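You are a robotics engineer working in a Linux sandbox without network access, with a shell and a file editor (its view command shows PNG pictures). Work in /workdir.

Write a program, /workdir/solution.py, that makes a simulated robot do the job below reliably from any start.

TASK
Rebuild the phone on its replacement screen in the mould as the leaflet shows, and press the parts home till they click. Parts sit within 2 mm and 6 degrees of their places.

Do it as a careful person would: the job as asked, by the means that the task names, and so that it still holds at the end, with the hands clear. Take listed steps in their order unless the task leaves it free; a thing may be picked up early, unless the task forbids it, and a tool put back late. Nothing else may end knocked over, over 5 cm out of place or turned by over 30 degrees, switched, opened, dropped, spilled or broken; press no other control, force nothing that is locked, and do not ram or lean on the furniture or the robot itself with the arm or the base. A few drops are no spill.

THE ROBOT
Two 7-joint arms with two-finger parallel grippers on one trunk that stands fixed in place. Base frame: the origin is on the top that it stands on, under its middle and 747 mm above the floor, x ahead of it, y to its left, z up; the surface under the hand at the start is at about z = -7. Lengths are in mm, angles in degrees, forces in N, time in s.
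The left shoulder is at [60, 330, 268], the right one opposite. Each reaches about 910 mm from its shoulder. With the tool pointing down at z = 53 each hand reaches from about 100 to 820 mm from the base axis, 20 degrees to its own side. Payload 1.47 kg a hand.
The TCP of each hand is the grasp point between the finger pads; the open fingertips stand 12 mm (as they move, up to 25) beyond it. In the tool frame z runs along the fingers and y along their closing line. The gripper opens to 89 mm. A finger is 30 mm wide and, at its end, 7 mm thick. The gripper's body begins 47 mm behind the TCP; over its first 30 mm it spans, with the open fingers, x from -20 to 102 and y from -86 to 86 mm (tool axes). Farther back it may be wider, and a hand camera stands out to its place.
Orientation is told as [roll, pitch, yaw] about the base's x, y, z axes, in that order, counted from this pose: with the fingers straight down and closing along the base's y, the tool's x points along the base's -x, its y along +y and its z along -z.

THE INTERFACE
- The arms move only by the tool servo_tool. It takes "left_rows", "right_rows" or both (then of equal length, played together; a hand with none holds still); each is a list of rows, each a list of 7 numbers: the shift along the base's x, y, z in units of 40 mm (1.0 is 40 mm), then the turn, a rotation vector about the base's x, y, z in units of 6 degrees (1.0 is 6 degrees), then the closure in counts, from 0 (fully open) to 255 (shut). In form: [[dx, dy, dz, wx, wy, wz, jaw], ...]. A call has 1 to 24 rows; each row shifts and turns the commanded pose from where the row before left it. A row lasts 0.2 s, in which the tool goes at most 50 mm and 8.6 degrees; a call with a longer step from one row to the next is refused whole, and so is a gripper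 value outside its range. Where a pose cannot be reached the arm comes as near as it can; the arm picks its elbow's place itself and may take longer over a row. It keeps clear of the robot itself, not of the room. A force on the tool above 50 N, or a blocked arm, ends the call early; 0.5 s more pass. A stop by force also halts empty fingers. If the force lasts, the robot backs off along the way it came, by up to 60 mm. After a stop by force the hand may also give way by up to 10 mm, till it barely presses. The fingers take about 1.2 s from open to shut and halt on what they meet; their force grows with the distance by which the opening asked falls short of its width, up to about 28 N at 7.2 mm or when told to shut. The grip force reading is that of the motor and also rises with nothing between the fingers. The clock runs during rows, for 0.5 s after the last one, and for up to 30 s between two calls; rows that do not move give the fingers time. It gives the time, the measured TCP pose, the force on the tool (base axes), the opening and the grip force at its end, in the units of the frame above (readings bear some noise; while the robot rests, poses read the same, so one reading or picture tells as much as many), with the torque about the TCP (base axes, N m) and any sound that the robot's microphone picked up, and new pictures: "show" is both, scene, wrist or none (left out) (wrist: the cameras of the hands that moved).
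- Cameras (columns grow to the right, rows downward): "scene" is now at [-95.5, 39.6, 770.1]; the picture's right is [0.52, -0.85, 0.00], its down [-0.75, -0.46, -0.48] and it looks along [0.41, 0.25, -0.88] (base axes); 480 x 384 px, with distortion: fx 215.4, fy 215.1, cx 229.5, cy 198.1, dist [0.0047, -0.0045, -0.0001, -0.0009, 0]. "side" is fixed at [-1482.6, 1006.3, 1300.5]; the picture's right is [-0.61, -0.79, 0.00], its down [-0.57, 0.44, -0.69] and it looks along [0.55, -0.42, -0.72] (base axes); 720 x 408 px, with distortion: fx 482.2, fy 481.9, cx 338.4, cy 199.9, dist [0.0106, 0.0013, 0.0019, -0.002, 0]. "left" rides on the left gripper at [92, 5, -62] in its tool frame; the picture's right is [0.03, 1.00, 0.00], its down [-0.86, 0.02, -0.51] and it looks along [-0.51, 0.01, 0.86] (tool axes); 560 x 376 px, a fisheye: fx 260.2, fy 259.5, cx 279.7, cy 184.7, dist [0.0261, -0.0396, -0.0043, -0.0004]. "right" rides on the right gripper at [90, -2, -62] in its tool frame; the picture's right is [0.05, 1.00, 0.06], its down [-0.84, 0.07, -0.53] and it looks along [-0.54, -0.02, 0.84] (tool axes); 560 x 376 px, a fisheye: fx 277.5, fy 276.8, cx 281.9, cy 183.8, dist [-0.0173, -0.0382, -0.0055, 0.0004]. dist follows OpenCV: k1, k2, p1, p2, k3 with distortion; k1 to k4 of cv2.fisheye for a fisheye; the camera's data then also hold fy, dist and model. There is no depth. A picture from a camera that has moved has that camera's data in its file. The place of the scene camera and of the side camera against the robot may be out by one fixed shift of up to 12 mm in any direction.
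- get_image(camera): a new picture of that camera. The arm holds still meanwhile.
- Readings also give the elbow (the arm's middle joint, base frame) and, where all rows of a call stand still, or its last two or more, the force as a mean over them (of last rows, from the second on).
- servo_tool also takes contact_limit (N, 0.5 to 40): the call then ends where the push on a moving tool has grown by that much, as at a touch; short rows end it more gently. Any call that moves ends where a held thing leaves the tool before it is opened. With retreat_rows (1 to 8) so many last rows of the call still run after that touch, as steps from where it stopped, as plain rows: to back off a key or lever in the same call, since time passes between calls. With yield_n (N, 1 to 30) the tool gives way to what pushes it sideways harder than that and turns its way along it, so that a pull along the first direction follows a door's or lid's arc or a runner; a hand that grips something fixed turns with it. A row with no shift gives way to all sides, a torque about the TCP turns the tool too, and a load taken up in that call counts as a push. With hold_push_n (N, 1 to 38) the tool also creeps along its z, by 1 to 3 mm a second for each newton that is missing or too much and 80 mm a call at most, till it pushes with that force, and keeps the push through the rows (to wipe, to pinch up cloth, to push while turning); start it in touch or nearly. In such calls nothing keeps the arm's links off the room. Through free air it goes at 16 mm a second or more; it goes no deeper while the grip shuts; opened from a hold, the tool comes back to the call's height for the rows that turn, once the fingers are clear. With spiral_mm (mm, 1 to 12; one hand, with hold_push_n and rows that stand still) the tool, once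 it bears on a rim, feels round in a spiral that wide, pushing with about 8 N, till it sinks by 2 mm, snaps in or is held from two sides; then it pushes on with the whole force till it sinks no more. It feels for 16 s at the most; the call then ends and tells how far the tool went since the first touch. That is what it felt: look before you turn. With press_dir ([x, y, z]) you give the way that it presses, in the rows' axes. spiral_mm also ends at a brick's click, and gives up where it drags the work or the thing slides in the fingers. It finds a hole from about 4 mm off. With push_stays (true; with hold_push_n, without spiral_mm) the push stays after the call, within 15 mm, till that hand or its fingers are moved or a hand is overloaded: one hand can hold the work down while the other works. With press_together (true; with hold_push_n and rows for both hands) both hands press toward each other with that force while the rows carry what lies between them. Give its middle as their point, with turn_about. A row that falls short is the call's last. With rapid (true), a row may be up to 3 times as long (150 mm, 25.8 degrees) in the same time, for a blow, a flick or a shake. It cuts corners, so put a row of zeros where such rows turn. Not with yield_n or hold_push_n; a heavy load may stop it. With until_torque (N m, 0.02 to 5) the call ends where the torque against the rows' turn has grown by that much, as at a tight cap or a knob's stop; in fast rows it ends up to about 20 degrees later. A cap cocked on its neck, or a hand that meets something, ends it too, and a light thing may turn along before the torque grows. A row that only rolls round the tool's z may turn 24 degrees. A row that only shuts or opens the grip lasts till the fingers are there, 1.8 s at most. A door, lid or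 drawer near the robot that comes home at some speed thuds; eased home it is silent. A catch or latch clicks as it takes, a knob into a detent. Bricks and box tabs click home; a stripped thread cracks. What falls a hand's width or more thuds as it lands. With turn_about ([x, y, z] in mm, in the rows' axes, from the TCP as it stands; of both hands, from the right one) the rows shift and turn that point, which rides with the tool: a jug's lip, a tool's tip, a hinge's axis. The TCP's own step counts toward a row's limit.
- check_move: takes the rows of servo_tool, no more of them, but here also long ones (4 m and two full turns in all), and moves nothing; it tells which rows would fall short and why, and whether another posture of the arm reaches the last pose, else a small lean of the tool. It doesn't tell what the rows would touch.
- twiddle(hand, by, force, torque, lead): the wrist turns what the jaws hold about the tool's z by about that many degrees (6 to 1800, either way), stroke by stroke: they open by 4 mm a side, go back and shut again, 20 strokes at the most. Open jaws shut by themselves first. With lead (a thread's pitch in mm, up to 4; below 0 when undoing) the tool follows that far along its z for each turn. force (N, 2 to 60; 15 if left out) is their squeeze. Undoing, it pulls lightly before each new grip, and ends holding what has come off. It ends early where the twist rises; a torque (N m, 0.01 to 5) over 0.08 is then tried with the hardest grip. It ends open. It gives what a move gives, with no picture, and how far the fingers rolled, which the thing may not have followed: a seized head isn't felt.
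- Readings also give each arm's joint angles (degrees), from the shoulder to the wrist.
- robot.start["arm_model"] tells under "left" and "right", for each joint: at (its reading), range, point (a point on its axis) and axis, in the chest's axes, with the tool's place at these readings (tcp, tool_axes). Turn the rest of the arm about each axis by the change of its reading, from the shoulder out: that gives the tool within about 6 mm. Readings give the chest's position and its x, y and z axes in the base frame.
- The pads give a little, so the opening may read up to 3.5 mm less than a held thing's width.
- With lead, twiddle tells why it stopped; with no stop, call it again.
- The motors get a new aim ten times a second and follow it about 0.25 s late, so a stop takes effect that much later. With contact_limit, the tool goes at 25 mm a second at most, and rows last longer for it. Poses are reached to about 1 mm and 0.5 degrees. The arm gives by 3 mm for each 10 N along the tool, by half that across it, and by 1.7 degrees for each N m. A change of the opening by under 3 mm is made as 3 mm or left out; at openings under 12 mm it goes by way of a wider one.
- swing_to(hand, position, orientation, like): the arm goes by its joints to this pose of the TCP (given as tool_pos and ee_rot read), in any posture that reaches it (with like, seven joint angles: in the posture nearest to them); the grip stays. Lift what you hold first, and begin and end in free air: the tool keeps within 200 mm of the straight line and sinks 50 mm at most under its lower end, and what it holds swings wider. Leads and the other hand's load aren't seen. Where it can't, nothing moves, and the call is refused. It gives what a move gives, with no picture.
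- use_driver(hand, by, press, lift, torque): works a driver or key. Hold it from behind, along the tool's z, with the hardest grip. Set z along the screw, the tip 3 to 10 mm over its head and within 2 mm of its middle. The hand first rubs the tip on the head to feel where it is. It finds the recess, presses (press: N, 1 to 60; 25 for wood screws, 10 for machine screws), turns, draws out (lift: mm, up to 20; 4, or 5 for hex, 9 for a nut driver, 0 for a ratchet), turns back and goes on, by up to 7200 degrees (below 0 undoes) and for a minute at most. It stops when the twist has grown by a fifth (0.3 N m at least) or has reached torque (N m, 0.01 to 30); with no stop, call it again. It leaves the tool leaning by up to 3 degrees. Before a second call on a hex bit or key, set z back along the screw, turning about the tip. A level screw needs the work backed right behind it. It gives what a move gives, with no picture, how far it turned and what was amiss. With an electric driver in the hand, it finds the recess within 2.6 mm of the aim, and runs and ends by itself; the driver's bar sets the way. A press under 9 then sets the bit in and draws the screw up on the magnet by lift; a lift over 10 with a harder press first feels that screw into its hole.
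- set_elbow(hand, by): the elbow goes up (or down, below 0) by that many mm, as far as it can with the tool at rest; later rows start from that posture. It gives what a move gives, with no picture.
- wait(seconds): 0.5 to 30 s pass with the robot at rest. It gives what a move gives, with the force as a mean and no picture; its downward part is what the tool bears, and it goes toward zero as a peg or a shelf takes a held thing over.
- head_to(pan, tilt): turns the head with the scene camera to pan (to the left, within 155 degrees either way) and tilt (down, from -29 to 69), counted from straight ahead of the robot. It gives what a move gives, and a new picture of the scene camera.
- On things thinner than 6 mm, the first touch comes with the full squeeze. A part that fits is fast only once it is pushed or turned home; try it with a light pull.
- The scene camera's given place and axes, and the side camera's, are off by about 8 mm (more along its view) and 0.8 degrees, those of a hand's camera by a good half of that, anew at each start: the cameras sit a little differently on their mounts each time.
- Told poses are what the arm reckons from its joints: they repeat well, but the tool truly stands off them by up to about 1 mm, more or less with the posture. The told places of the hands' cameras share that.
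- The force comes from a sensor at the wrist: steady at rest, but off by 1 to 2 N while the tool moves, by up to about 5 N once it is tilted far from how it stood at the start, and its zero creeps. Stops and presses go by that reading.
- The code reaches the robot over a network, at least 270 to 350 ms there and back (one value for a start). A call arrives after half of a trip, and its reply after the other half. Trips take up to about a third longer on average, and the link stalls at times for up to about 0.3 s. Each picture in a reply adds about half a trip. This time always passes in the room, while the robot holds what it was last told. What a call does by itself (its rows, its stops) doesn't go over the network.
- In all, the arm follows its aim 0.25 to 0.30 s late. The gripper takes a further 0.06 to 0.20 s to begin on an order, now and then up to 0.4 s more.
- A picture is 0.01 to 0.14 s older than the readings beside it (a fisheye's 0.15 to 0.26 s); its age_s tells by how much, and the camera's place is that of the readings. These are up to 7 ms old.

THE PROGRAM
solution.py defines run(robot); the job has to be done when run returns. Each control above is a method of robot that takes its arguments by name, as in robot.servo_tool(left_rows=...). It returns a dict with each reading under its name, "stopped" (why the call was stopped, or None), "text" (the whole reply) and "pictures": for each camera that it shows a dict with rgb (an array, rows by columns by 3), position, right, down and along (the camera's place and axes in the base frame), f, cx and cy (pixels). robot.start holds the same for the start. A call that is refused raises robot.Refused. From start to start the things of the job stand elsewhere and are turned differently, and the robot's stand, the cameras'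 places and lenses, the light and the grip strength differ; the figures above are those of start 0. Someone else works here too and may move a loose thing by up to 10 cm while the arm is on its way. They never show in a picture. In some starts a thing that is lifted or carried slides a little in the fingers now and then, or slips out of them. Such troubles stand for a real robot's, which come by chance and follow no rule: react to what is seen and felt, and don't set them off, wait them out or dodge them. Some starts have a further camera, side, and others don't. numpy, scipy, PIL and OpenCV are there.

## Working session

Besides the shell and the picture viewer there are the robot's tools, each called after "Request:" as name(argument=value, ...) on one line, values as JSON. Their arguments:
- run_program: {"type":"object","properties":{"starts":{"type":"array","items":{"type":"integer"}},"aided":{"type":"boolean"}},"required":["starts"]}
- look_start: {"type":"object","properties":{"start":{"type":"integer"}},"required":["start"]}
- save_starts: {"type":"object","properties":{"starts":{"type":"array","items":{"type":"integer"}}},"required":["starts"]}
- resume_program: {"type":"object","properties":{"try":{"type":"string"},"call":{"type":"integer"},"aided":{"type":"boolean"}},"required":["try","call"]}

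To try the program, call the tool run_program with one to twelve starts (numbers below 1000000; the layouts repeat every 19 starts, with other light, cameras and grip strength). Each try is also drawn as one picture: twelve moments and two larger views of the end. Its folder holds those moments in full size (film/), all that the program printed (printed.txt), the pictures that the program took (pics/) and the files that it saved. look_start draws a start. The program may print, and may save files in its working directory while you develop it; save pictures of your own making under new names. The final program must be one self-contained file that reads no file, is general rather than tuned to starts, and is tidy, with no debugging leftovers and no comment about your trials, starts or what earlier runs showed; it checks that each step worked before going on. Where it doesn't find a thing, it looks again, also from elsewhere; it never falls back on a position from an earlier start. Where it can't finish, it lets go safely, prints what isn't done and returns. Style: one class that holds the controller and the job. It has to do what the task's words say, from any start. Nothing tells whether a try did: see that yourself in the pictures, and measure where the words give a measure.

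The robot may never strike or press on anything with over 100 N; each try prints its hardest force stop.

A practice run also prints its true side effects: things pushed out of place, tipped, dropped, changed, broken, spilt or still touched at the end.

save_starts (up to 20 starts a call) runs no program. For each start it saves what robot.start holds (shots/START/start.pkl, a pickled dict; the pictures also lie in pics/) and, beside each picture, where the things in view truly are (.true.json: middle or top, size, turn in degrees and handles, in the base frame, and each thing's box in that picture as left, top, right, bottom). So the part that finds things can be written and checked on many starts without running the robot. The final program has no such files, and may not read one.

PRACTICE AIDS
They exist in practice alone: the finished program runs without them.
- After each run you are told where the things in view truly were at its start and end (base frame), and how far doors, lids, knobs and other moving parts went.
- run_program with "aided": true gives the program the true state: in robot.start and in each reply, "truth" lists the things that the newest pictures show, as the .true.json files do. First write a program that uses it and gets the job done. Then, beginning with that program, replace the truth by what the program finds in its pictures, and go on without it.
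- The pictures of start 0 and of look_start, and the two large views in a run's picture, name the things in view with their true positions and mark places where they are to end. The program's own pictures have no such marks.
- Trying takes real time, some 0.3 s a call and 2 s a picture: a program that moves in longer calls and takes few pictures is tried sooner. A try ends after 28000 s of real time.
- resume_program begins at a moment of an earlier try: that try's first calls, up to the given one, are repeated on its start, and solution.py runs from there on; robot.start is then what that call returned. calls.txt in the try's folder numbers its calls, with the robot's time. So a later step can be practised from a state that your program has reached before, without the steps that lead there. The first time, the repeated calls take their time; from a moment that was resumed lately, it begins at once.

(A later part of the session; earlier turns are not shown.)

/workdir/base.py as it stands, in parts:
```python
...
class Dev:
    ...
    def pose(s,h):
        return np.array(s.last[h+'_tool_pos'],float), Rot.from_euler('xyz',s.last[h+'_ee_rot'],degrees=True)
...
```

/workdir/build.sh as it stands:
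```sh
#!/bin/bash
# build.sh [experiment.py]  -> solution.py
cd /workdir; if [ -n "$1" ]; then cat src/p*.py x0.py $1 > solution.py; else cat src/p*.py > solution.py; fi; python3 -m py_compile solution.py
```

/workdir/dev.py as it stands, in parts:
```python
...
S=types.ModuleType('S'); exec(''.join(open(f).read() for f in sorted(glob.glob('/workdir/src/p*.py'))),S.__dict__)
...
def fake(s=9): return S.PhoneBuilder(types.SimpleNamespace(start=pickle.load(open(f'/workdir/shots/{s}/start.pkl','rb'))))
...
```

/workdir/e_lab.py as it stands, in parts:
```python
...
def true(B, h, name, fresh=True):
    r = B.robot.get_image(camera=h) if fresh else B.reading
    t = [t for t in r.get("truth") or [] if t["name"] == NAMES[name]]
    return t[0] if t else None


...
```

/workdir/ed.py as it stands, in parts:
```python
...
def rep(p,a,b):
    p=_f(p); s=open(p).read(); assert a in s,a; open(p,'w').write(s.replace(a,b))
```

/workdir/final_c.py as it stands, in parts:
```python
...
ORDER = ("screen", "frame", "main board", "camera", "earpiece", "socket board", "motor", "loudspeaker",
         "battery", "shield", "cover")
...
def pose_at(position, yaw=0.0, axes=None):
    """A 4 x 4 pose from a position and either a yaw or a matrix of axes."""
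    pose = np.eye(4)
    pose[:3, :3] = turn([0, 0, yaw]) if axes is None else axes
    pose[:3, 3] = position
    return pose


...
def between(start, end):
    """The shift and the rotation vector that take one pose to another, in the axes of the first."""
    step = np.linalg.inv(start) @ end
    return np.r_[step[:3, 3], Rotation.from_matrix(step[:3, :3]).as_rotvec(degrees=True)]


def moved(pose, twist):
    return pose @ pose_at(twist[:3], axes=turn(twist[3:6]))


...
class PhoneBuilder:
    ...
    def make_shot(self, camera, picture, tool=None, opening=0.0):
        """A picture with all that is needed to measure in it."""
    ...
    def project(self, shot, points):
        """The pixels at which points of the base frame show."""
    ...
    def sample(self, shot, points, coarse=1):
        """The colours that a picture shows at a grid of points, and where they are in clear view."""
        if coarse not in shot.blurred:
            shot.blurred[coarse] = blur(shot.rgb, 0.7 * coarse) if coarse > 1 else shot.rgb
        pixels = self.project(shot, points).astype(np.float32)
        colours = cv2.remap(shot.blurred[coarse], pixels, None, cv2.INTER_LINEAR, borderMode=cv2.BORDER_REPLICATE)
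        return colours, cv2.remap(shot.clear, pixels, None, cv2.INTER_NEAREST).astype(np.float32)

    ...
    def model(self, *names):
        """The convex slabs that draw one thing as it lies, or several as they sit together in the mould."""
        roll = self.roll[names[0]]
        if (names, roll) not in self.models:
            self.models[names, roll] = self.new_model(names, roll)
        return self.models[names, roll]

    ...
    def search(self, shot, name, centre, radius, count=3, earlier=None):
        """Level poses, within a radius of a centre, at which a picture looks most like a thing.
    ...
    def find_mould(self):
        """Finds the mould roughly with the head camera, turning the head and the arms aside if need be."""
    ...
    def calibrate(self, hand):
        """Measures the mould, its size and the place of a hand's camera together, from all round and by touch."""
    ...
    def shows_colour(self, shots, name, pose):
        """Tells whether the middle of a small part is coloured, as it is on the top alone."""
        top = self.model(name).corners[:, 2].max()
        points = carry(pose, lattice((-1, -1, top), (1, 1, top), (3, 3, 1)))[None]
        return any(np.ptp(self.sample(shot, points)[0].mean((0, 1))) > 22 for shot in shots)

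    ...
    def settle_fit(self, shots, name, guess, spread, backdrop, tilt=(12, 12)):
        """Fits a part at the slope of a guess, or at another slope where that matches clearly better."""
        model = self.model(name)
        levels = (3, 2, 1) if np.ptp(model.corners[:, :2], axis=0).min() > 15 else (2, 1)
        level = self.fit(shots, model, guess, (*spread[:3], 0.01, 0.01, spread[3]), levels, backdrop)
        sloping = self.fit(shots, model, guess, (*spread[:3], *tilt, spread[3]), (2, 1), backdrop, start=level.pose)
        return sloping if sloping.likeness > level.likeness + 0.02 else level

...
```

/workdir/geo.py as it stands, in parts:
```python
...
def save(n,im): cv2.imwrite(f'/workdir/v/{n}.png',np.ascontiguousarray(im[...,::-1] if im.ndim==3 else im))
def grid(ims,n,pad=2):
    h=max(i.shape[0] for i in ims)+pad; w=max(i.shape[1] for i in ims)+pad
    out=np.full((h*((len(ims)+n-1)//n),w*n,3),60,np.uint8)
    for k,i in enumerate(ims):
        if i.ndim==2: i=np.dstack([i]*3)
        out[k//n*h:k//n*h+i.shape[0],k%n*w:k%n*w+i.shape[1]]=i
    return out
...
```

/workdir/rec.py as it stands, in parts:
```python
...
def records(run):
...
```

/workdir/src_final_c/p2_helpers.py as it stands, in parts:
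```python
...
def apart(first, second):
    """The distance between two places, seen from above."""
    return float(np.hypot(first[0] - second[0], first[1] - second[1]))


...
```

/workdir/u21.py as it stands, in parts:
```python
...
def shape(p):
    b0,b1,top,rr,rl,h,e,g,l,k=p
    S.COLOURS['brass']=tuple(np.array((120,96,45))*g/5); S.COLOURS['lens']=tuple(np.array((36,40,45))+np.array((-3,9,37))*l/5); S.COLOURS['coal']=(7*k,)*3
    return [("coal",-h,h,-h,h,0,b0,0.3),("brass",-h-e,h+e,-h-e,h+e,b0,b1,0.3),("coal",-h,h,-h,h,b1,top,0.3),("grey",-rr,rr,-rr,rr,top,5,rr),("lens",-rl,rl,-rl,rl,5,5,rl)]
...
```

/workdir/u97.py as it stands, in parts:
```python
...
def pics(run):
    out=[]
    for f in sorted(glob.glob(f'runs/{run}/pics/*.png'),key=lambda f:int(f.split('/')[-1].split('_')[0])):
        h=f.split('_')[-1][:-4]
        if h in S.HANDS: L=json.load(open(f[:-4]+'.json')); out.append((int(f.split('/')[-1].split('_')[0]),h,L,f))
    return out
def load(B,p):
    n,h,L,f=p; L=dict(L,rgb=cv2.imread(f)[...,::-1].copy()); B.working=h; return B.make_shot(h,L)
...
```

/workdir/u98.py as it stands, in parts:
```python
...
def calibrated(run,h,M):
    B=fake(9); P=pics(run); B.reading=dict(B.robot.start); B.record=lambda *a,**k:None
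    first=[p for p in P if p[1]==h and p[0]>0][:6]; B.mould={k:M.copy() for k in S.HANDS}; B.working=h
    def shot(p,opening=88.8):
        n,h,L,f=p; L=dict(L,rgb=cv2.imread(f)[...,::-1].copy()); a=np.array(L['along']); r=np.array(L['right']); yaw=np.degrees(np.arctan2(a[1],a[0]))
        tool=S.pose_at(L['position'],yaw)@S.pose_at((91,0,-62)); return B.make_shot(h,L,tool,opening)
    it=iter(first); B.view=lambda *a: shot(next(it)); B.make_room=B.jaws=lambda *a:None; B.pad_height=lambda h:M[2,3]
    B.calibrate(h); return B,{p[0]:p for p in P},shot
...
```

```bash
cd /workdir && cat u97.py | head -40; cat runs/085_start6004/printed.txt | head -40; ls runs/085_start6004; cat src/p1b_consts.py; grep -n '"camera"' -A6 src/p1_models.py | head -40; grep -n "COLOURS" -A14 src/p1_models.py | head -30; grep -n "def changes" -A10 src/p2_helpers.py;  grep -n "def off_colour" -A10 src/p2_helpers.py; grep -n "def agreement" -A6 src/p2_helpers.py; grep -n "def tones" -A8 src/p2_helpers.py
```

```text
from dev import *
def pics(run):
    out=[]
    for f in sorted(glob.glob(f'runs/{run}/pics/*.png'),key=lambda f:int(f.split('/')[-1].split('_')[0])):
        h=f.split('_')[-1][:-4]
        if h in S.HANDS: L=json.load(open(f[:-4]+'.json')); out.append((int(f.split('/')[-1].split('_')[0]),h,L,f))
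    return out
def load(B,p):
    n,h,L,f=p; L=dict(L,rgb=cv2.imread(f)[...,::-1].copy()); B.working=h; return B.make_shot(h,L)
def balance(B,P,h,M):
    gs=[]; B.gain[h]=np.ones(3,np.float32)
    for p in [p for p in P if p[1]==h and p[0]>0][:6]:
        s=load(B,p); m=max((B.fit([s],B.model('mould'),S.moved(M,(dx,dy,0,0,0,0)),(8,8,8,1,1,3),(6,3,2)) for dx,dy in ((0,0),(5,0),(-5,0))),key=lambda m:m.likeness)
        if m.likeness>.55: gs.append(m.gain)
    B.gain[h]=np.float32(np.median(gs,axis=0)); return B.gain[h]
if __name__=='__main__':
    B=fake(9); P=pics('078_start1011'); C=np.array([325,328,8.]); print(balance(B,P,'left',S.pose_at((251,-29,17.2),-84)))
    ims=[]
    for p in P:
        if S.apart(p[2]['position'],C)<200 and p[2]['position'][2]<300:
            s=load(B,p); pk=B.search(s,'cover',C+(0,0,2),100,2); m=B.fit([s],B.model('cover'),S.pose_at(C,157),(8,8,8,.01,.01,5),(6,3,2))
            if m.visible<.3: continue
            print(p[0],p[1],np.round(p[2]['position']),[(round(k.score,2),round(S.apart(k.pose[:3,3],C))) for k in pk],round(m.likeness,2),round(m.matches[0].off_colour,2),m.matches[0].tint.round(2))
            X,Y=np.meshgrid(np.arange(-90,90,1.),np.arange(60,-60,-1.)); ims.append(label(gam(B.sample(s,S.carry(S.pose_at(C,157),np.dstack([X,Y,0*X+3])))[0]),str(p[0])))
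    save('a',grid(ims,5))
Trying again: the camera did not get to the mould.
Trying again: the fingers missed the camera.
Trying again: the fingers missed the camera.
Trying again: the right hand cannot reach the camera.
Trying again: the right hand cannot reach the camera.
Trying again: the right hand cannot reach the camera.
Trying again: the right hand cannot reach the camera.
Trying again: the left hand cannot reach the camera.
Trying again: the left hand cannot reach the camera.
Stopped: the camera would not go home. Not done: camera, earpiece, socket board, motor, loudspeaker, battery, shield, cover.
calls.txt
film
film.png
pics
printed.txt
solution.py
SEATS = {
    "mould": (0, 0, 0), "screen": (0, 0, 0), "frame": (0, 0, 2.1), "main board": (40.2, 0, 3.3),
    "camera": (50.4, 16.4, 3.3), "earpiece": (51.7, 0, 3.3), "socket board": (-47.3, 5.8, 3.3),
    "motor": (-46.8, -20, 3.3), "loudspeaker": (-47.3, 5.8, 5.4), "battery": (-6.8, 0, 3.3),
    "shield": (33.9, 0, 6.0), "cover": (0, 0, 5.4),
}
ORDER = ("screen", "frame", "main board", "camera", "earpiece", "socket board", "motor", "loudspeaker",
         "battery", "shield", "cover")
SHELLS = ("screen", "frame", "cover")
UNCLIPPED = ("screen", "earpiece", "motor")
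POCKETED = ("camera", "earpiece", "motor")
THIN = ("main board", "socket board", "shield")
# The angles about its long axis at which a part may come to lie when it falls.
ROLLS = {"camera": (0, 180, 90), "earpiece": (0, 180, 90), "motor": (0, 180, 90),
         "socket board": (0, 180), "loudspeaker": (0, 180), "shield": (0, 180)}
SYMMETRY = {"camera": 90, "earpiece": 180, "motor": 1}
# The weight of colour against brightness for the parts that only their colours give away.
VIVID = {"camera": 10.0, "shield": 5.0, "cover": 6.0}
# The level beyond which white is glare on a plain, glossy part.
GLOSSY = {"cover": 44}
# The shifts along its x by which a plain part may lie off the place, and the heading, that it seems to have.
PLAIN = {"shield": (0, -6, 6), **dict.fromkeys(SHELLS, (0, -9, 9, -18, 18))}

# The tool's yaw and place on a part, the width between the pads, and how far the tips go under the part's bottom.
# The corners of a pedestal stand out beside the long edges of its part, so the grips by the ends come first.
GRIPS = {
    "screen": [(0, x, 0, 57, 3) for x in (0, -18, 18)],
    "frame": [(0, x, 0, 57, 2) for x in (0, -18, 18)],
    "main board": [(0, -15, 0, 51, 1.7), (90, -6.3, 9, 18.6, 1.7)],
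    "camera": [(0, 0, 0, 10.5, 0.6), (90, 0, 0, 10.5, 0.6)],
    "earpiece": [(90, 0, -4, 7, 0.6), (0, 0, 0, 13.5, 0.8)],
    "socket board": [(0, 0, 0, 34.8, 2), (90, 0, 0, 17.2, 1.7)],
    "motor": [(90, 0, 7, 9.7, 0.4), (0, 0, 0, 9.7, 0.4)],
    "loudspeaker": [(0, 0, 0, 32.8, 0.8), (90, 0, 0, 17.2, 0.7)],
    "battery": [(0, 0, 0, 46.4, -0.3), (90, 0, 0, 58, -0.3)],
    "shield": [(0, -12.5, 0, 50.4, 1.5), (90, 0, -4, 18.2, 1.5)],
    "cover": [(0, x, 0, 57, 0.8) for x in (0, -18, 18)],
}
# A part that meets its clip at the phone's end while it is still held jolts the loose parts out of their pockets.
LEAST_FALL = {"loudspeaker": 4.2}
# The yaw and the place of the shut fingers where they press a part and miss its neighbours.
PRESSES = {
    "frame": (0, -6, 0), "main board": (90, -6, 0), "camera": (0, -8, 0), "earpiece": (0, -10, 0),
    "socket board": (90, 0, 0), "motor": (90, 0, 8), "loudspeaker": (90, 0, 0), "shield": (90, 0, 0),
}

# Heights over the mould's pad.
MAT, TRAY, PLATE, PEDESTAL, PHONE, POST, HOVER, CARRY = -21.0, -15.5, -12.0, -7.0, 5.0, 7.2, 12.0, 16.0
# A small part turns over as it falls from here, where its middle is just beyond the edge of one of the mould's posts.
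BRINK = (44.8, 38.3)
# A part that stands on its side falls on its back when it is let go at this slope.
TOPPLE = 35.0

HANDS = ("left", "right")
OTHER = {"left": "right", "right": "left"}
SIDE = {"left": 1, "right": -1}
FULL_OPENING = 88.8
FINGER_WIDTH, FINGER_END = 30.0, 7.0
# The wrist's height over the TCP, and its distances from its own and from the other arm's base.
WRIST_HEIGHT, NEAREST, FARTHEST, NEAREST_OTHER = 225.0, 210.0, 715.0, 202.0
# A hand that swings farther inward than this gets caught behind the head's mast.
MAST_BEARING = 82.0
MOUNT_SPREAD = (6.0, 6.0, 6.0, 0.5, 0.5, 0.5)
ARM_WOBBLE = (0.15, 0.15, 0.15, 0.06, 0.06, 0.06, 0.0)
LIKE, SURE, VERY_LIKE = 0.55, 0.68, 0.75
# The leans of fingers that push a part from behind, and how deep those that drag it by its top are aimed.
WEDGE, SHOVE, SLIDE_DEPTH = 25.0, 18.0, 1.5
LIGHT_PRESS, FULL_PRESS = 8.0, 37.0
# What a move that fails, or a fit that goes astray, may raise.
SETBACKS = (RuntimeError, ValueError, cv2.error)
69:    "camera": [
70-        ("rest", -5.1, 5.1, -5.1, 5.1, 0, 1.1, 0.3),
71-        ("brass", -5.15, 5.15, -5.15, 5.15, 1.1, 3.2, 0.3),
72-        ("rest", -5.1, 5.1, -5.1, 5.1, 3.2, 3.4, 0.3),
73-        ("grey", -4.1, 4.1, -4.1, 4.1, 3.4, 5.2, 4.1),
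74-        ("lens", -2.2, 2.2, -2.2, 2.2, 5.2, 5.2, 2.2),
75-    ],
1:COLOURS = {
2-    "plate": (123, 124, 127), "white": (176, 167, 160), "orange": (203, 107, 60), "steel": (138, 133, 127),
3-    "black": (30, 29, 30), "grey": (43, 42, 42), "rest": (50, 49, 52), "label": (178, 173, 172),
4-    "print": (105, 101, 99), "amber": (172, 100, 28), "green": (45, 77, 56), "copper": (125, 85, 58),
5-    "gold": (145, 117, 58), "brass": (108, 86, 40), "blue": (40, 49, 108), "cover": (44, 51, 87),
6-    "navy": (41, 47, 60), "lens": (33, 49, 82), "red": (126, 49, 41), "yellow": (167, 132, 41),
7-}
8-SHAPES = {
9-    "mould": [
10-        ("plate", -84.3, 84.3, -49.8, 49.8, -20, -12, 5),
11-        ("label", -30, 30, -47.5, -40.6, -12, -12, 0),
12-        ("print", -27.5, 27.5, -45.3, -42.8, -12, -12, 0),
13-        ("steel", -79, -73, -44.6, -38.6, -12, -11, 3),
14-        ("steel", -79, -73, 38.6, 44.6, -12, -11, 3),
15-        ("steel", 73, 79, -44.6, -38.6, -12, -11, 3),
78:def changes(now, then):
79-    """Where a picture shows colours that an earlier one from the same place did not show close by."""
80-    now, then = (tones(blur(image, 1.0), 3.0) for image in (now, then))
81-    return np.maximum(cv2.erode(then, None) - now, now - cv2.dilate(then, None)).max(-1) > 0.9
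82-
83-
84-def off_colour(first, second, vivid):
85-    """What it counts against a match that two mean tones differ."""
86-    return 0.1 * np.maximum(np.abs(first - second) / np.float32([2, 0.4 * vivid, 0.4 * vivid]) - 1, 0).sum(-1)
87-
88-
84:def off_colour(first, second, vivid):
85-    """What it counts against a match that two mean tones differ."""
86-    return 0.1 * np.maximum(np.abs(first - second) / np.float32([2, 0.4 * vivid, 0.4 * vivid]) - 1, 0).sum(-1)
87-
88-
89-def agreement(cross, first, second):
90-    """The correlation of two patterns from their product and their energies; less where one is much stronger."""
91-    return 1.1 * cross / np.sqrt((first + 0.1 * second) * (second + 0.1 * first) + 1e-6)
92-
93-
94-def outline(x0, x1, y0, y1, radius):
89:def agreement(cross, first, second):
90-    """The correlation of two patterns from their product and their energies; less where one is much stronger."""
91-    return 1.1 * cross / np.sqrt((first + 0.1 * second) * (second + 0.1 * first) + 1e-6)
92-
93-
94-def outline(x0, x1, y0, y1, radius):
95-    """The corners of a rectangle with rounded corners."""
73:def tones(image, vivid):
74-    """Contrasts on a scale that treats dark and bright things alike."""
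75-    return contrasts(np.sqrt(np.maximum(image, 0) + 4), vivid)
76-
77-
78-def changes(now, then):
79-    """Where a picture shows colours that an earlier one from the same place did not show close by."""
80-    now, then = (tones(blur(image, 1.0), 3.0) for image in (now, then))
81-    return np.maximum(cv2.erode(then, None) - now, now - cv2.dilate(then, None)).max(-1) > 0.9
```

```bash
cd /workdir && head -c 1500 runs/085_start6004/calls.txt; echo; wc -l runs/085_start6004/calls.txt; python3 - <<'E'
import json,glob
for f in glob.glob('shots/0/pics/*scene*.true.json'):
    for t in json.load(open(f)) if isinstance(json.load(open(f)),list) else json.load(open(f)).get('things'): print(t)
E
python3 - <<'E'
from u97 import *
P=pics('085_start6004'); print(len(P))
print(' '.join('%d%s(%d,%d,%d)'%(p[0],p[1][0],*p[2]['position']) for p in P[:110]))
E
```

```text
1 1.7 s servo_tool
2 3.6 s servo_tool
3 6.6 s servo_tool
4 8.5 s servo_tool
5 12.0 s servo_tool
6 17.3 s servo_tool
7 20.9 s servo_tool
8 24.3 s servo_tool
9 27.8 s servo_tool
10 31.2 s servo_tool
11 34.4 s servo_tool
12 42.3 s servo_tool
13 48.2 s servo_tool
14 50.9 s servo_tool
15 53.7 s servo_tool
16 55.2 s servo_tool
17 57.5 s servo_tool
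18 59.2 s servo_tool
19 60.5 s set_elbow
20 63.5 s servo_tool
21 65.4 s servo_tool
22 80.3 s servo_tool
23 85.3 s servo_tool
24 88.6 s servo_tool
25 92.0 s servo_tool
26 95.5 s servo_tool
27 98.9 s servo_tool
28 102.1 s servo_tool
29 110.0 s servo_tool
30 115.5 s servo_tool
31 119.1 s servo_tool
32 120.5 s servo_tool
33 122.9 s servo_tool
34 124.6 s servo_tool
35 128.6 s servo_tool
36 130.5 s servo_tool
37 132.9 s servo_tool
38 136.2 s servo_tool
39 165.1 s servo_tool
40 198.8 s servo_tool
41 202.7 s servo_tool
42 229.3 s set_elbow
43 231.3 s servo_tool
44 233.2 s servo_tool
45 239.3 s servo_tool
46 241.8 s servo_tool
47 245.3 s servo_tool
48 270.4 s servo_tool
49 288.8 s servo_tool
50 290.6 s servo_tool
51 294.1 s servo_tool
52 298.8 s servo_tool
53 304.6 s servo_tool
54 305.9 s servo_tool
55 308.0 s check_move
56 309.9 s servo_tool
57 312.7 s servo_tool
58 315.0 s servo_tool
59 317.8 s servo_tool
60 319.5 s servo_tool
61 320.7 s servo_tool
62 322.0 s servo_tool
63 323.2 s servo_tool
64 324.5 s servo_tool
65 325.8 s servo_tool
66 327.1 s servo_tool
67 332.7 s servo_tool
68 333.8 s servo_tool
69 336.0 s servo_tool
70 339.2 s servo_tool
71
2078 runs/085_start6004/calls.txt
{'name': 'replacement screen', 'centre': [263.0, 535.0, 10.0], 'size': [119.0, 57.0, 2.0], 'yaw': 166.0, 'tilt': 0, 'foot_top_z': [9.0, 11.0]}
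{'name': 'small earpiece', 'centre': [193.0, -14.0, 10.0], 'size': [7.0, 13.0, 3.0], 'yaw': 91.0, 'tilt': 0, 'foot_top_z': [9.0, 12.0]}
{'name': 'coin motor', 'centre': [295.0, -57.0, 10.0], 'size': [10.0, 10.0, 3.0], 'yaw': 88.0, 'tilt': 0, 'foot_top_z': [9.0, 12.0]}
{'name': 'middle frame', 'centre': [248.0, 445.0, 10.0], 'size': [119.0, 57.0, 3.0], 'yaw': 145.0, 'tilt': 0, 'foot_top_z': [9.0, 12.0]}
{'name': 'green main board', 'centre': [267.0, 38.0, 10.0], 'size': [31.0, 51.0, 2.0], 'yaw': -52.0, 'tilt': 0, 'foot_top_z': [9.0, 11.0], 'box': [271, 218, 282, 230]}
{'name': 'square camera', 'centre': [214.0, -66.0, 11.0], 'size': [11.0, 11.0, 5.0], 'yaw': -93.0, 'tilt': 0, 'foot_top_z': [9.0, 14.0]}
{'name': 'blue socket board', 'centre': [174.0, 45.0, 10.0], 'size': [17.0, 35.0, 2.0], 'yaw': 126.0, 'tilt': 0, 'foot_top_z': [9.0, 11.0], 'box': [261, 238, 267, 247]}
{'name': 'black loudspeaker', 'centre': [159.0, 108.0, 10.0], 'size': [17.0, 33.0, 3.0], 'yaw': 101.0, 'tilt': 0, 'foot_top_z': [9.0, 11.0], 'box': [244, 233, 251, 242]}
{'name': 'flat battery', 'centre': [241.0, 114.0, 11.0], 'size': [58.0, 46.0, 4.0], 'yaw': -73.0, 'tilt': 0, 'foot_top_z': [9.0, 13.0], 'box': [247, 213, 264, 226]}
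{'name': 'steel shield', 'centre': [283.0, -13.0, 9.0], 'size': [18.0, 50.0, 2.0], 'yaw': -84.0, 'tilt': 0, 'foot_top_z': [9.0, 10.0], 'box': [286, 221, 295, 233]}
{'name': 'blue rear cover', 'centre': [280.0, 618.0, 7.0], 'size': [119.0, 57.0, 4.0], 'yaw': -17.0, 'tilt': 0, 'foot_top_z': [5.0, 10.0], 'box': [161, 150, 176, 156]}
{'name': 'shell rest', 'centre': [262.0, 531.0, 1.0], 'size': [267.0, 146.0, 16.0], 'yaw': -102.0, 'tilt': 0, 'foot_top_z': [-7.0, 9.0], 'box': [159, 147, 184, 159]}
{'name': 'leaflet', 'centre': [536.0, 251.0, 117.0], 'size': [392.0, 180.0, 248.0], 'yaw': -73.0, 'tilt': 0, 'foot_top_z': [-7.0, 241.0], 'box': [214, 96, 311, 181]}
{'name': 'component rest', 'centre': [225.0, 29.0, 1.0], 'size': [248.0, 161.0, 16.0], 'yaw': -73.0, 'tilt': 0, 'foot_top_z': [-7.0, 9.0], 'box': [237, 209, 308, 264]}
{'name': 'battery carton', 'centre': [594.0, 679.0, 88.0], 'size': [144.0, 94.0, 38.0], 'yaw': -103.0, 'tilt': 0, 'foot_top_z': [69.0, 107.0], 'box': [192, 91, 206, 116]}
{'name': 'battery carton', 'centre': [596.0, 688.0, 50.0], 'size': [144.0, 94.0, 38.0], 'yaw': -109.0, 'tilt': 0, 'foot_top_z': [31.0, 69.0], 'box': [191, 107, 206, 120]}
762
0l(-21,729,411) 0r(302,49,350) 8l(245,358,190) 10l(306,353,140) 11l(358,322,210) 13l(357,248,140) 14l(293,241,180) 16l(231,248,140) 34r(220,258,183) 36r(244,314,133) 37r(288,352,203) 39r(357,328,134) 40r(366,260,173) 42r(320,211,133) 55l(230,725,240) 57l(259,575,242) 61l(375,134,242) 69r(332,1,235) 70r(241,40,235) 75l(366,460,240) 76l(229,576,127) 79l(306,503,127) 82l(349,515,111) 94l(292,372,112) 102l(311,334,135) 104l(293,231,135) 117l(311,334,133) 119l(294,229,133) 122l(364,392,241) 124l(284,403,127) 126l(226,493,127) 131l(321,395,110) 142l(293,373,112) 148l(310,335,137) 150l(293,230,137) 165l(311,334,137) 168l(295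,230,136) 172l(230,61,241) 174l(229,-1,127) 177l(314,61,127) 180l(313,-18,112) 190l(292,170,113) 199l(284,190,138) 201l(318,291,138) 220l(319,290,137) 222l(285,190,137) 225l(183,15,241) 227l(166,-96,126) 229l(265,-54,127) 232l(209,-154,115) 245l(184,15,241) 251l(314,61,128) 254l(265,-54,127) 256l(167,-95,127) 261l(230,725,241) 262l(258,575,242) 263l(374,134,243) 268r(331,0,235) 273l(129,791,241) 275l(297,811,241) 277l(139,656,241) 279l(319,674,242) 280l(310,512,241) 281l(448,467,241) 283l(355,238,241) 284l(451,269,241) 286l(261,56,241) 288l(301,118,126) 291l(221,50,126) 292l(221,50,126) 294l(302,119,126) 298l(183,16,240) 303l(314,61,127) 307l(266,-54,127) 310l(167,-95,127) 319l(229,725,238) 320l(258,575,241) 321l(375,134,241) 326r(332,0,235) 330l(129,791,241) 336l(297,811,241) 338l(139,655,241) 339l(319,674,242) 340l(309,512,241) 341l(448,466,242) 345l(224,12,126) 347l(308,76,126) 351l(184,15,242) 355l(314,61,128) 358l(265,-54,128) 363l(167,-95,125) 368l(229,725,239) 369l(258,576,242) 370l(375,134,241) 375r(331,2,236) 380l(129,791,241) 382l(297,810,240) 384l(138,655,242) 386l(319,674,241) 387l(308,511,241) 388l(448,466,241) 389l(354,239,241) 390l(451,268,242) 393l(261,56,242) 394l(434,79,241) 396l(310,51,127) 398l(223,-9,126) 401l(183,15,241) 406l(315,61,128) 410l(265,-54,128)
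```

```bash
cd /workdir && cat > u110.py <<'E'
from u98 import *
T=[t for t in json.load(open(glob.glob('shots/0/pics/*scene*.true.json')[0])) if 'mould' in t['name']][0]; print(T)
B,P,shot=calibrated('085_start6004','left',S.pose_at((*T['centre'][:2],17.0),T['yaw'])); h='left'
B.seated=list(S.ORDER[:3]); B.carried['camera']=True
G=S.pose_at((252,54,1.8),0); ims=[]
for pair in ((345,347),(396,398),(251,254),(288,291)):
    sh=[shot(P[n]) for n in pair]
    for roll in (0,180,90):
        B.roll['camera']=roll
        ms=[B.settle_fit(sh,'camera',S.moved(G,(0,0,0,0,0,y)),(4,4,4,15),None) for y in ((0,30,60) if roll!=90 else range(0,360,30))]
        m=max(ms,key=lambda m:m.likeness); print(pair,roll,round(m.likeness,2),round(m.credit,2),S.between(G,m.pose).round(1),[(round(k.likeness,2),round(k.visible,2),round(k.off_colour,2)) for k in m.matches],B.shows_colour(sh,'camera',m.pose))
    for s in sh:
        u,v=B.project(s,G[:3,3]).astype(int); im=np.pad(s.rgb,((60,60),(60,60),(0,0)))[v+20:v+100,u+20:u+100]
        if im.shape[:2]==(80,80): ims.append(cv2.resize(gam(im),(320,320),interpolation=cv2.INTER_CUBIC))
save('a',grid(ims,4))
E
python3 u110.py
```

```text
Traceback (most recent call last):
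  File "/workdir/u110.py", line 2, in <module>
    T=[t for t in json.load(open(glob.glob('shots/0/pics/*scene*.true.json')[0])) if 'mould' in t['name']][0]; print(T)
                                                                                                ~^^^^^^^^
TypeError: string indices must be integers, not 'str'
```

```bash
cd /workdir && sed -i "s/json')\[0\])) if/json')[0]))['things'] if/" u110.py && python3 u110.py
```

```text
Traceback (most recent call last):
  File "/workdir/u110.py", line 2, in <module>
    T=[t for t in json.load(open(glob.glob('shots/0/pics/*scene*.true.json')[0]))['things'] if 'mould' in t['name']][0]; print(T)
      ~~~~~~~~~~~~~~~~~~~~~~~~~~~~~~~~~~~~~~~~~~~~~~~~~~~~~~~~~~~~~~~~~~~~~~~~~~~~~~~~~~~~~~~~~~~~~~~~~~~~~~~~~~~~~~^^^
IndexError: list index out of range
```

View /workdir/v/a.png

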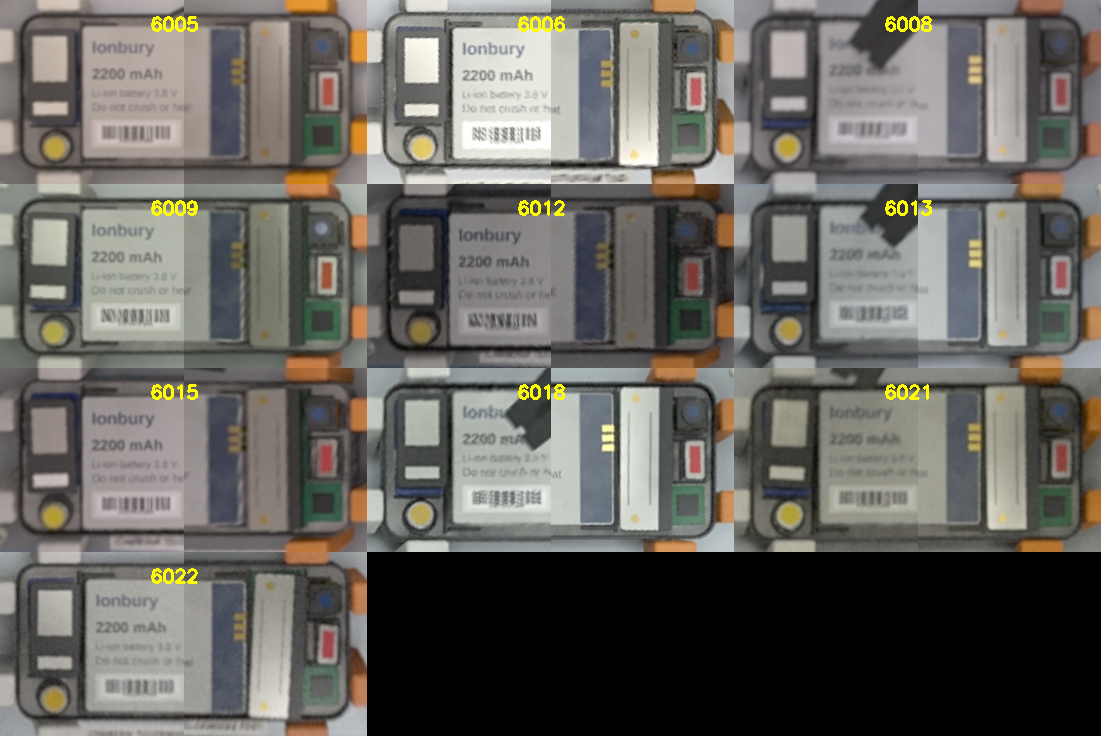

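```bash
cd /workdir && python3 - <<'E'
import json,glob
for f in glob.glob('shots/0/pics/*.true.json'):
    d=json.load(open(f)); print(f,d.keys(),[t['name'] for t in d['things']][15:], {k:v for k,v in d.items() if k!='things'})
E
grep -n "def fake" -A14 dev.py; grep -n "MOULD\|def mould" dev.py
```

```text
shots/0/pics/000_side.true.json dict_keys(['time_s', 'things']) ['battery carton'] {'time_s': 0.0}
shots/0/pics/000_scene.true.json dict_keys(['time_s', 'things']) ['battery carton'] {'time_s': 0.0}
shots/0/pics/000_right.true.json dict_keys(['time_s', 'things']) ['battery carton'] {'time_s': 0.0}
shots/0/pics/000_left.true.json dict_keys(['time_s', 'things']) ['battery carton'] {'time_s': 0.0}
15:def fake(s=9): return S.PhoneBuilder(types.SimpleNamespace(start=pickle.load(open(f'/workdir/shots/{s}/start.pkl','rb'))))
16-def cam(B,s): E=B.eye(s); return dict(s.lens,position=E[:3,3],right=E[:3,0],down=E[:3,1],along=E[:3,2])
17-def gam(im,g=.65): return (255*(np.clip(im,0,255)/255.)**g).astype(np.uint8)
```

```bash
cd /workdir && cat > u110.py <<'E'
from u98 import *
def setup(run,h):
    B=fake(9); f=glob.glob(f'runs/{run}/pics/*0_scene.png')[0]; L=json.load(open(f[:-4]+'.json')); L['rgb']=cv2.imread(f)[...,::-1].copy()
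    B.robot.start['pictures']['scene']=L; B.find_mould(); M=B.mould[h]
    B=fake(9); P=pics(run); B.reading=dict(B.robot.start); B.record=lambda *a,**k:None
    first=[p for p in P if p[1]==h and p[0]>0][:6]; B.mould={k:M.copy() for k in S.HANDS}; B.working=h
    def shot(p,opening=88.8):
        n,h,L,f=p; L=dict(L,rgb=cv2.imread(f)[...,::-1].copy()); a=np.array(L['along']); yaw=np.degrees(np.arctan2(a[1],a[0]))
        tool=S.pose_at(L['position'],yaw)@S.pose_at((91,0,-62)); return B.make_shot(h,L,tool,opening)
    it=iter(first); B.view=lambda *a: shot(next(it)); B.make_room=B.jaws=lambda *a:None; B.pad_height=lambda h:B.mould[h][2,3]
    B.calibrate(h); return B,{p[0]:p for p in P},shot
if __name__=='__main__':
    h='left'; B,P,shot=setup('085_start6004',h)
    B.seated=list(S.ORDER[:3]); B.carried['camera']=True
    G=S.pose_at((252,54,B.mould[h][2,3]+S.TRAY),0); ims=[]
    for pair in ((345,347),(396,398),(251,254),(288,291)):
        sh=[shot(P[n]) for n in pair]
        for roll in (0,180,90):
            B.roll['camera']=roll
            ms=[B.settle_fit(sh,'camera',S.moved(G,(0,0,0,0,0,y)),(4,4,4,15),None) for y in ((0,30,60) if roll!=90 else range(0,360,30))]
            m=max(ms,key=lambda m:m.likeness); print(pair,roll,round(m.likeness,2),round(m.credit,2),S.between(G,m.pose).round(1),[(round(k.likeness,2),round(k.visible,2),round(k.off_colour,2)) for k in m.matches],B.shows_colour(sh,'camera',m.pose))
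        for s in sh:
            u,v=B.project(s,G[:3,3]).astype(int); im=np.pad(s.rgb,((60,60),(60,60),(0,0)))[v+20:v+100,u+20:u+100]
            if im.shape[:2]==(80,80): ims.append(cv2.resize(gam(im),(280,280),interpolation=cv2.INTER_CUBIC))
    save('a',grid(ims,4))
E
python3 u110.py
```

```text
scene [294. 296.  15.] -90 0.93
0.95 0.92 0.95 0.94 0.94 0.94 [293.6  283.98   4.09] -90.74 [ 3.02  0.21  0.1  -0.05 -0.26  0.36] 0.9906 0.86
(345, 347) 0 0.07 0.07 [ 1.  -2.6 -0.1  0.  -0.  13.2] [(0.14, 1.0, 0.0), (-0.01, 1.0, 0.0)] False
(345, 347) 180 0.58 0.58 [ 1.9 -2.9  1.5  0.4  1.4 19.1] [(0.73, 1.0, 0.0), (0.42, 1.0, 0.0)] False
(345, 347) 90 0.29 0.28 [   1.4   -2.9    0.5   -1.1    7.  -154.9] [(0.32, 1.0, 0.02), (0.26, 1.0, 0.03)] False
(396, 398) 0 0.11 0.11 [ 0.9 -0.8 -1.2 -0.   0.  17.8] [(0.12, 1.0, 0.0), (0.11, 1.0, 0.0)] False
(396, 398) 180 0.53 0.53 [ 0.5 -0.5  0.4 -0.  -0.  63.3] [(0.47, 1.0, 0.0), (0.59, 1.0, 0.0)] False
(396, 398) 90 0.32 0.27 [  2.4  -3.6   1.    6.4  -1.3 107.1] [(0.21, 1.0, 0.12), (0.45, 1.0, 0.05)] False
(251, 254) 0 0.16 0.16 [ 0.5  0.3  1.3 -0.  -0.  72. ] [(0.16, 1.0, 0.0), (0.15, 1.0, 0.0)] False
(251, 254) 180 0.48 0.48 [ 1.6 -0.5  1.9 -7.6 -0.9 -8.9] [(0.56, 1.0, 0.0), (0.37, 1.0, 0.0)] False
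(251, 254) 90 0.18 0.18 [-1.  -0.1  0.1 -0.  -0.  98. ] [(0.06, 1.0, 0.17), (0.31, 1.0, 0.0)] False
(288, 291) 0 0.1 0.1 [  0.4   0.2   1.4  -0.   -0.  -14.4] [(0.12, 1.0, 0.0), (0.09, 1.0, 0.0)] False
(288, 291) 180 0.59 0.59 [  0.4   0.2  -0.7  -0.   -0.  -14.6] [(0.63, 1.0, 0.0), (0.56, 1.0, 0.0)] False
(288, 291) 90 0.08 0.08 [-0.  -3.1  0.3  4.  -3.8 63.8] [(0.05, 1.0, 0.0), (0.11, 1.0, 0.15)] False
```

View /workdir/v/a.png

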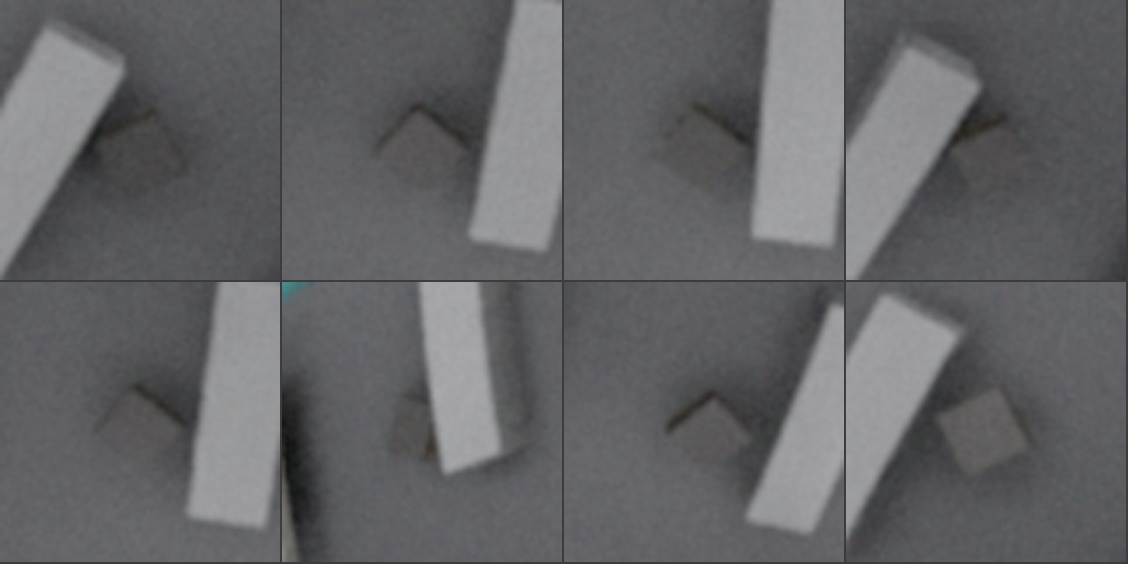

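```bash
cd /workdir && grep -n "def matte" -A5 src/p2_helpers.py; grep -n "def contrasts" -A6 src/p2_helpers.py; cat > u111.py <<'E'
from u110 import *
import time
h='left'; B,P,shot=setup('085_start6004',h)
B.seated=list(S.ORDER[:3]); B.carried['camera']=True; B.roll['camera']=180
G=S.pose_at((252.5,54,B.mould[h][2,3]+S.TRAY),-15); model=B.model('camera')
s=shot(P[251]); print(B.sample(s,G[:3,3]+np.array([[(0,0,5),(-15,10,0),(-25,10,0),(15,-16,8)]]))[0].round())
for glare,vivid in ((999,2),(70,2),(58,2),(50,2),(999,5),(58,5)):
    model.glare,model.vivid=glare,vivid; print('glare',glare,vivid)
    out=[]
    for pair in ((345,347),(396,398),(251,254),(288,291)):
        sh=[shot(P[n]) for n in pair]; m=B.settle_fit(sh,'camera',G,(4,4,4,15),None); out.append(round(m.credit,2))
    print('   ',out)
    for n,e,c,r in ((245,225,(250,15),164),(251,177,(267,38),83),(263,61,(295,85),164),(286,172,(250,100),164)):
        s,o=shot(P[n]),shot(P[e]); pk=B.search(s,'camera',np.r_[c,G[2,3]],r,12,o if n!=286 else None)
        m=B.settle_fit([s],'camera',G,(4,4,4,15),None)
        print('   ',n,round(m.credit,2),[(i,round(k.score,2),round(k.bonus,2)) for i,k in enumerate(pk) if S.apart(k.pose[:3,3],G[:3,3])<5],[round(k.score,2) for k in pk[:5]])
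E
time python3 u111.py
```

```text
68:def matte(image, level):
69-    """Colours less the white that they hold beyond a level, as glare does."""
70-    return image - np.maximum(np.min(image, axis=-1, keepdims=True) - level, 0)
71-
72-
73-def tones(image, vivid):
62:def contrasts(image, vivid):
63-    """Brightness and two colour contrasts, the latter with a weight."""
64-    mix = np.array([[0.33, 0.34, 0.33], [0.8, -0.8, 0.0], [-0.35, -0.35, 0.7]]) * [[1], [vivid], [vivid]]
65-    return cv2.transform(image.astype(np.float32), mix)
66-
67-
68-def matte(image, level):
scene [294. 296.  15.] -90 0.93
0.95 0.92 0.95 0.94 0.94 0.94 [293.6  283.98   4.09] -90.74 [ 3.02  0.21  0.1  -0.05 -0.26  0.36] 0.9906 0.86
[[[ 52.  50.  50.]
  [ 58.  57.  61.]
  [ 57.  60.  62.]
  [116. 115. 119.]]]
glare 999 2
    [np.float64(0.5), np.float64(0.56), np.float64(0.43), np.float64(0.59)]
    245 0.2 [] [35.32, 35.32, 35.32, 35.32, 35.32]
    251 0.53 [] [0.87, 0.82, 0.75, 0.75, 0.75]
    263 0.33 [] [0.88, 0.8, 0.79, 0.78, 0.75]
    286 0.01 [] [34.18, 34.18, 34.18, 34.18, 34.18]
glare 70 2
    [np.float64(0.47), np.float64(0.57), np.float64(0.42), np.float64(0.6)]
    245 0.39 [] [35.32, 35.32, 35.32, 35.32, 35.32]
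    251 0.52 [] [0.86, 0.84, 0.71, 0.7, 0.69]
    263 0.38 [] [0.88, 0.81, 0.73, 0.73, 0.72]
    286 0.14 [] [34.18, 34.18, 34.18, 34.18, 34.18]
glare 58 2
    [np.float64(0.5), np.float64(0.59), np.float64(0.44), np.float64(0.6)]
    245 0.27 [] [35.32, 35.32, 35.32, 35.32, 35.32]
    251 0.52 [] [0.71, 0.71, 0.59, 0.57, 0.54]
    263 0.42 [] [0.74, 0.69, 0.68, 0.61, 0.6]
    286 0.32 [] [34.18, 34.18, 34.18, 34.18, 34.18]
glare 50 2
    [np.float64(0.47), np.float64(0.59), np.float64(0.46), np.float64(0.57)]
    245 0.21 [] [35.32, 35.32, 35.32, 35.32, 35.32]
    251 0.52 [] [0.5, 0.49, 0.49, 0.49, 0.48]
    263 0.46 [] [0.71, 0.67, 0.66, 0.59, 0.58]
    286 0.15 [] [34.18, 34.18, 34.18, 34.18, 34.18]
glare 999 5
    [np.float64(0.39), np.float64(0.48), np.float64(0.32), np.float64(0.4)]
    245 0.06 [] [35.8, 35.8, 35.8, 35.8, 35.8]
    251 0.36 [] [0.78, 0.74, 0.71, 0.7, 0.7]
    263 0.22 [] [0.8, 0.74, 0.73, 0.7, 0.7]
    286 0.04 [] [34.64, 34.64, 34.64, 34.64, 34.64]
glare 58 5
    [np.float64(0.37), np.float64(0.5), np.float64(0.38), np.float64(0.41)]
    245 0.06 [] [35.8, 35.8, 35.8, 35.8, 35.8]
    251 0.37 [(9, 0.44, 0.3)] [0.54, 0.52, 0.51, 0.51, 0.49]
    263 0.26 [] [0.74, 0.65, 0.65, 0.64, 0.61]
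    286 0.25 [] [34.64, 34.64, 34.64, 34.64, 34.64]
real	0m25.769s
user	0m25.427s
sys	0m0.332s
```

```bash
cd /workdir && cat ed.py | head -20; cat u105.py; python3 - <<'E'
from ed import *
rep('p2','(second + 0.1 * first) + 1e-6)','(second + 0.1 * first) + 0.5)')
rep('p1','("rest", -5.1, 5.1, -5.1, 5.1, 0, 1.1, 0.3),','("soot", -5.1, 5.1, -5.1, 5.1, 0, 1.1, 0.3),')
rep('p1','"yellow": (167, 132, 41),\n','"yellow": (167, 132, 41), "soot": (46, 44, 44),\n')
E
./build.sh; sed -i 's/for glare,vivid in .*/for glare,vivid in ((999,2),(999,4),(999,6),(60,2),(60,4),(60,6),(60,10)):/; s/round(m.credit,2))$/round(float(m.credit),2))/' u111.py; time python3 u111.py
```

```text
import glob
def _f(p): return glob.glob(f'/workdir/src/{p}_*.py')[0]
def sub(p,a,b,new):
    p=_f(p); s=open(p).read(); i=s.index(a); j=s.index(b,i) if b else len(s); open(p,'w').write(s[:i]+new+s[j:])
def rep(p,a,b):
    p=_f(p); s=open(p).read(); assert a in s,a; open(p,'w').write(s.replace(a,b))
# u105.py RUN... : replays the locates of carried parts that were poor or low, against the recorded result and the truth
from smoke import *
import io,contextlib
for d in [d for a in sys.argv[1:] for d in sorted(glob.glob(f'runs/{a}*'))]:
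    R=records(d[5:]); first=set(); T={}; prev={}; seen=set()
    for i,r in enumerate(R):
        for t in r['truth'] or []: T[t['name']]=t
        if r['tag']!='locate': continue
        n=r['name']; was=prev.get(n,0); prev[n]=r['roll'] if r['likeness']>.6 else was
        if n not in first: first.add(n); continue
        loc=S.carry(np.linalg.inv(r['mould']),r['pose'][:3,3]); t=T[NAMES[n]]; key=(n,*np.round(r['guess'][:2,3]/6))
        if key in seen or not (r['likeness']<.75 or (loc[2]<-3 and np.hypot(*loc[:2])<100)): continue
        seen.add(key); B,shots=restore(r); h=r['hand']; mock(B,shots,0); B.places={n:r['guess']}; B.stands={}; B.carried={m:True for m in S.ORDER}; B.roll[n]=was; B.misses[n]=[]; B.album=[]; B.blanks=[]
        B.two_views=lambda *a:shots; B.record=lambda *a,**k:None; t0=time.time()
        with contextlib.redirect_stdout(io.StringIO()): B.locate(h,n,True)
        m=max(B.matches,key=lambda m:m.score); e=[round(S.apart(p[:3,3],t['centre'])) for p in (r['pose'],m.pose)]
        if abs(m.likeness-r['likeness'])>.06 and max(m.credit,r['likeness'])>.45 or (abs(e[0]-e[1])>2 and min(e)<5):
            print(d[5:8]+d[14:],i,n[:6],'old %.2f'%r['likeness'],e[0],r['roll'],'new %.2f/%.2f'%(m.likeness,m.credit),e[1],m.roll,'tilt',round(S.tilt_of(m.pose)),t['tilt'],'%.0fs'%(time.time()-t0),flush=True)
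scene [294. 296.  15.] -90 0.93
0.95 0.92 0.95 0.94 0.94 0.94 [293.6  283.98   4.09] -90.74 [ 3.02  0.21  0.1  -0.05 -0.26  0.36] 0.9906 0.86
[[[ 52.  50.  50.]
  [ 58.  57.  61.]
  [ 57.  60.  62.]
  [116. 115. 119.]]]
glare 999 2
    [0.45, 0.53, 0.41, 0.55]
    245 0.22 [] [0.69, 0.65, 0.61, 0.58, 0.55]
    251 0.49 [] [0.89, 0.82, 0.75, 0.75, 0.74]
    263 0.32 [] [0.89, 0.79, 0.79, 0.78, 0.74]
    286 0.08 [] [0.56, 0.56, 0.55, 0.51, 0.5]
glare 999 4
    [0.39, 0.49, 0.34, 0.46]
    245 0.22 [] [0.68, 0.64, 0.59, 0.57, 0.54]
    251 0.4 [(10, 0.51, 0.3)] [0.85, 0.8, 0.74, 0.74, 0.73]
    263 0.31 [] [0.86, 0.78, 0.77, 0.72, 0.7]
    286 0.22 [] [0.55, 0.54, 0.49, 0.48, 0.47]
glare 999 6
    [0.38, 0.5, 0.33, 0.43]
    245 0.25 [] [0.66, 0.62, 0.58, 0.56, 0.53]
    251 0.38 [(9, 0.62, 0.3)] [0.81, 0.76, 0.72, 0.72, 0.71]
    263 0.32 [(4, 0.69, 0.3)] [0.81, 0.76, 0.74, 0.71, 0.69]
    286 0.34 [] [0.53, 0.53, 0.47, 0.46, 0.46]
glare 60 2
    [0.43, 0.53, 0.41, 0.57]
    245 0.39 [] [0.74, 0.59, 0.59, 0.55, 0.53]
    251 0.47 [] [0.91, 0.9, 0.71, 0.7, 0.65]
    263 0.4 [] [0.92, 0.86, 0.73, 0.71, 0.67]
    286 0.43 [] [0.6, 0.54, 0.53, 0.53, 0.52]
glare 60 4
    [0.39, 0.5, 0.39, 0.47]
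    245 0.37 [] [0.65, 0.54, 0.54, 0.52, 0.5]
    251 0.4 [(6, 0.51, 0.3)] [0.71, 0.68, 0.59, 0.56, 0.52]
    263 0.37 [] [0.75, 0.7, 0.69, 0.68, 0.68]
    286 0.53 [] [0.55, 0.54, 0.49, 0.47, 0.47]
glare 60 6
    [0.39, 0.51, 0.4, 0.44]
    245 0.36 [(8, 0.49, 0.04)] [0.61, 0.56, 0.54, 0.52, 0.52]
    251 0.39 [(0, 0.63, 0.3)] [0.63, 0.6, 0.52, 0.5, 0.5]
    263 0.37 [] [0.75, 0.71, 0.69, 0.67, 0.63]
    286 0.58 [] [0.6, 0.6, 0.56, 0.48, 0.48]
glare 60 10
    [0.39, 0.52, 0.4, 0.43]
    245 0.38 [(0, 0.68, 0.01)] [0.68, 0.61, 0.59, 0.59, 0.57]
    251 0.38 [(0, 0.74, 0.3)] [0.74, 0.56, 0.49, 0.49, 0.48]
    263 0.38 [(0, 0.84, 0.3)] [0.84, 0.79, 0.71, 0.69, 0.64]
    286 0.62 [(3, 0.57, 0.0)] [0.64, 0.62, 0.61, 0.57, 0.56]
real	0m28.420s
user	0m28.140s
sys	0m0.393s
```

```bash
cd /workdir; grep -n "def records" -A32 dev.py; cat > u112.py <<'E'
from smoke import *
out=[]
for d in sorted(glob.glob('runs/0[4-8]*/records.pkl')):
    try: R=pickle.load(open(d,'rb'))
    except Exception as e: continue
    T={}; c=[0,0]
    for i,r in enumerate(R):
        for t in r.get('truth') or []: T[t['name']]=t
        t=T.get('square camera')
        if r['name']=='camera' and r['tag'] in('locate','again') and t and t['tilt']>150:
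            if r['tag']=='locate' and S.apart(r['guess'][:3,3],t['centre'])<40: c[0]+=1; out.append((d.split('/')[1],i,t))
            if r['tag']=='again' and S.apart(r['centre'],t['centre'])<r['radius']: c[1]+=1; out.append((d.split('/')[1],i,t))
    if sum(c): print(d.split('/')[1],c,len({tuple(t['centre']) for dd,i,t in out if dd==d.split('/')[1]}),len(glob.glob(d[:-11]+'pics/*.png')))
pickle.dump(out,open('updown.pkl','wb'))
E
time python3 u112.py
```

```text
040_start0 [2, 0] 2 138
040_start21 [2, 0] 2 171
040_start28 [4, 0] 4 170
041_start21 [2, 0] 2 143
041_start23 [1, 0] 1 232
041_start29 [4, 0] 4 137
047_start114 [1, 0] 1 31
048_start113 [1, 1] 1 344
048_start120 [2, 3] 2 295
062_start3005 [4, 38] 3 263
071_start3992 [1, 1] 1 179
071_start3993 [3, 3] 3 137
071_start3994 [1, 2] 1 122
071_start3996 [5, 31] 2 352
real	0m1.838s
user	0m1.720s
sys	0m0.116s
```

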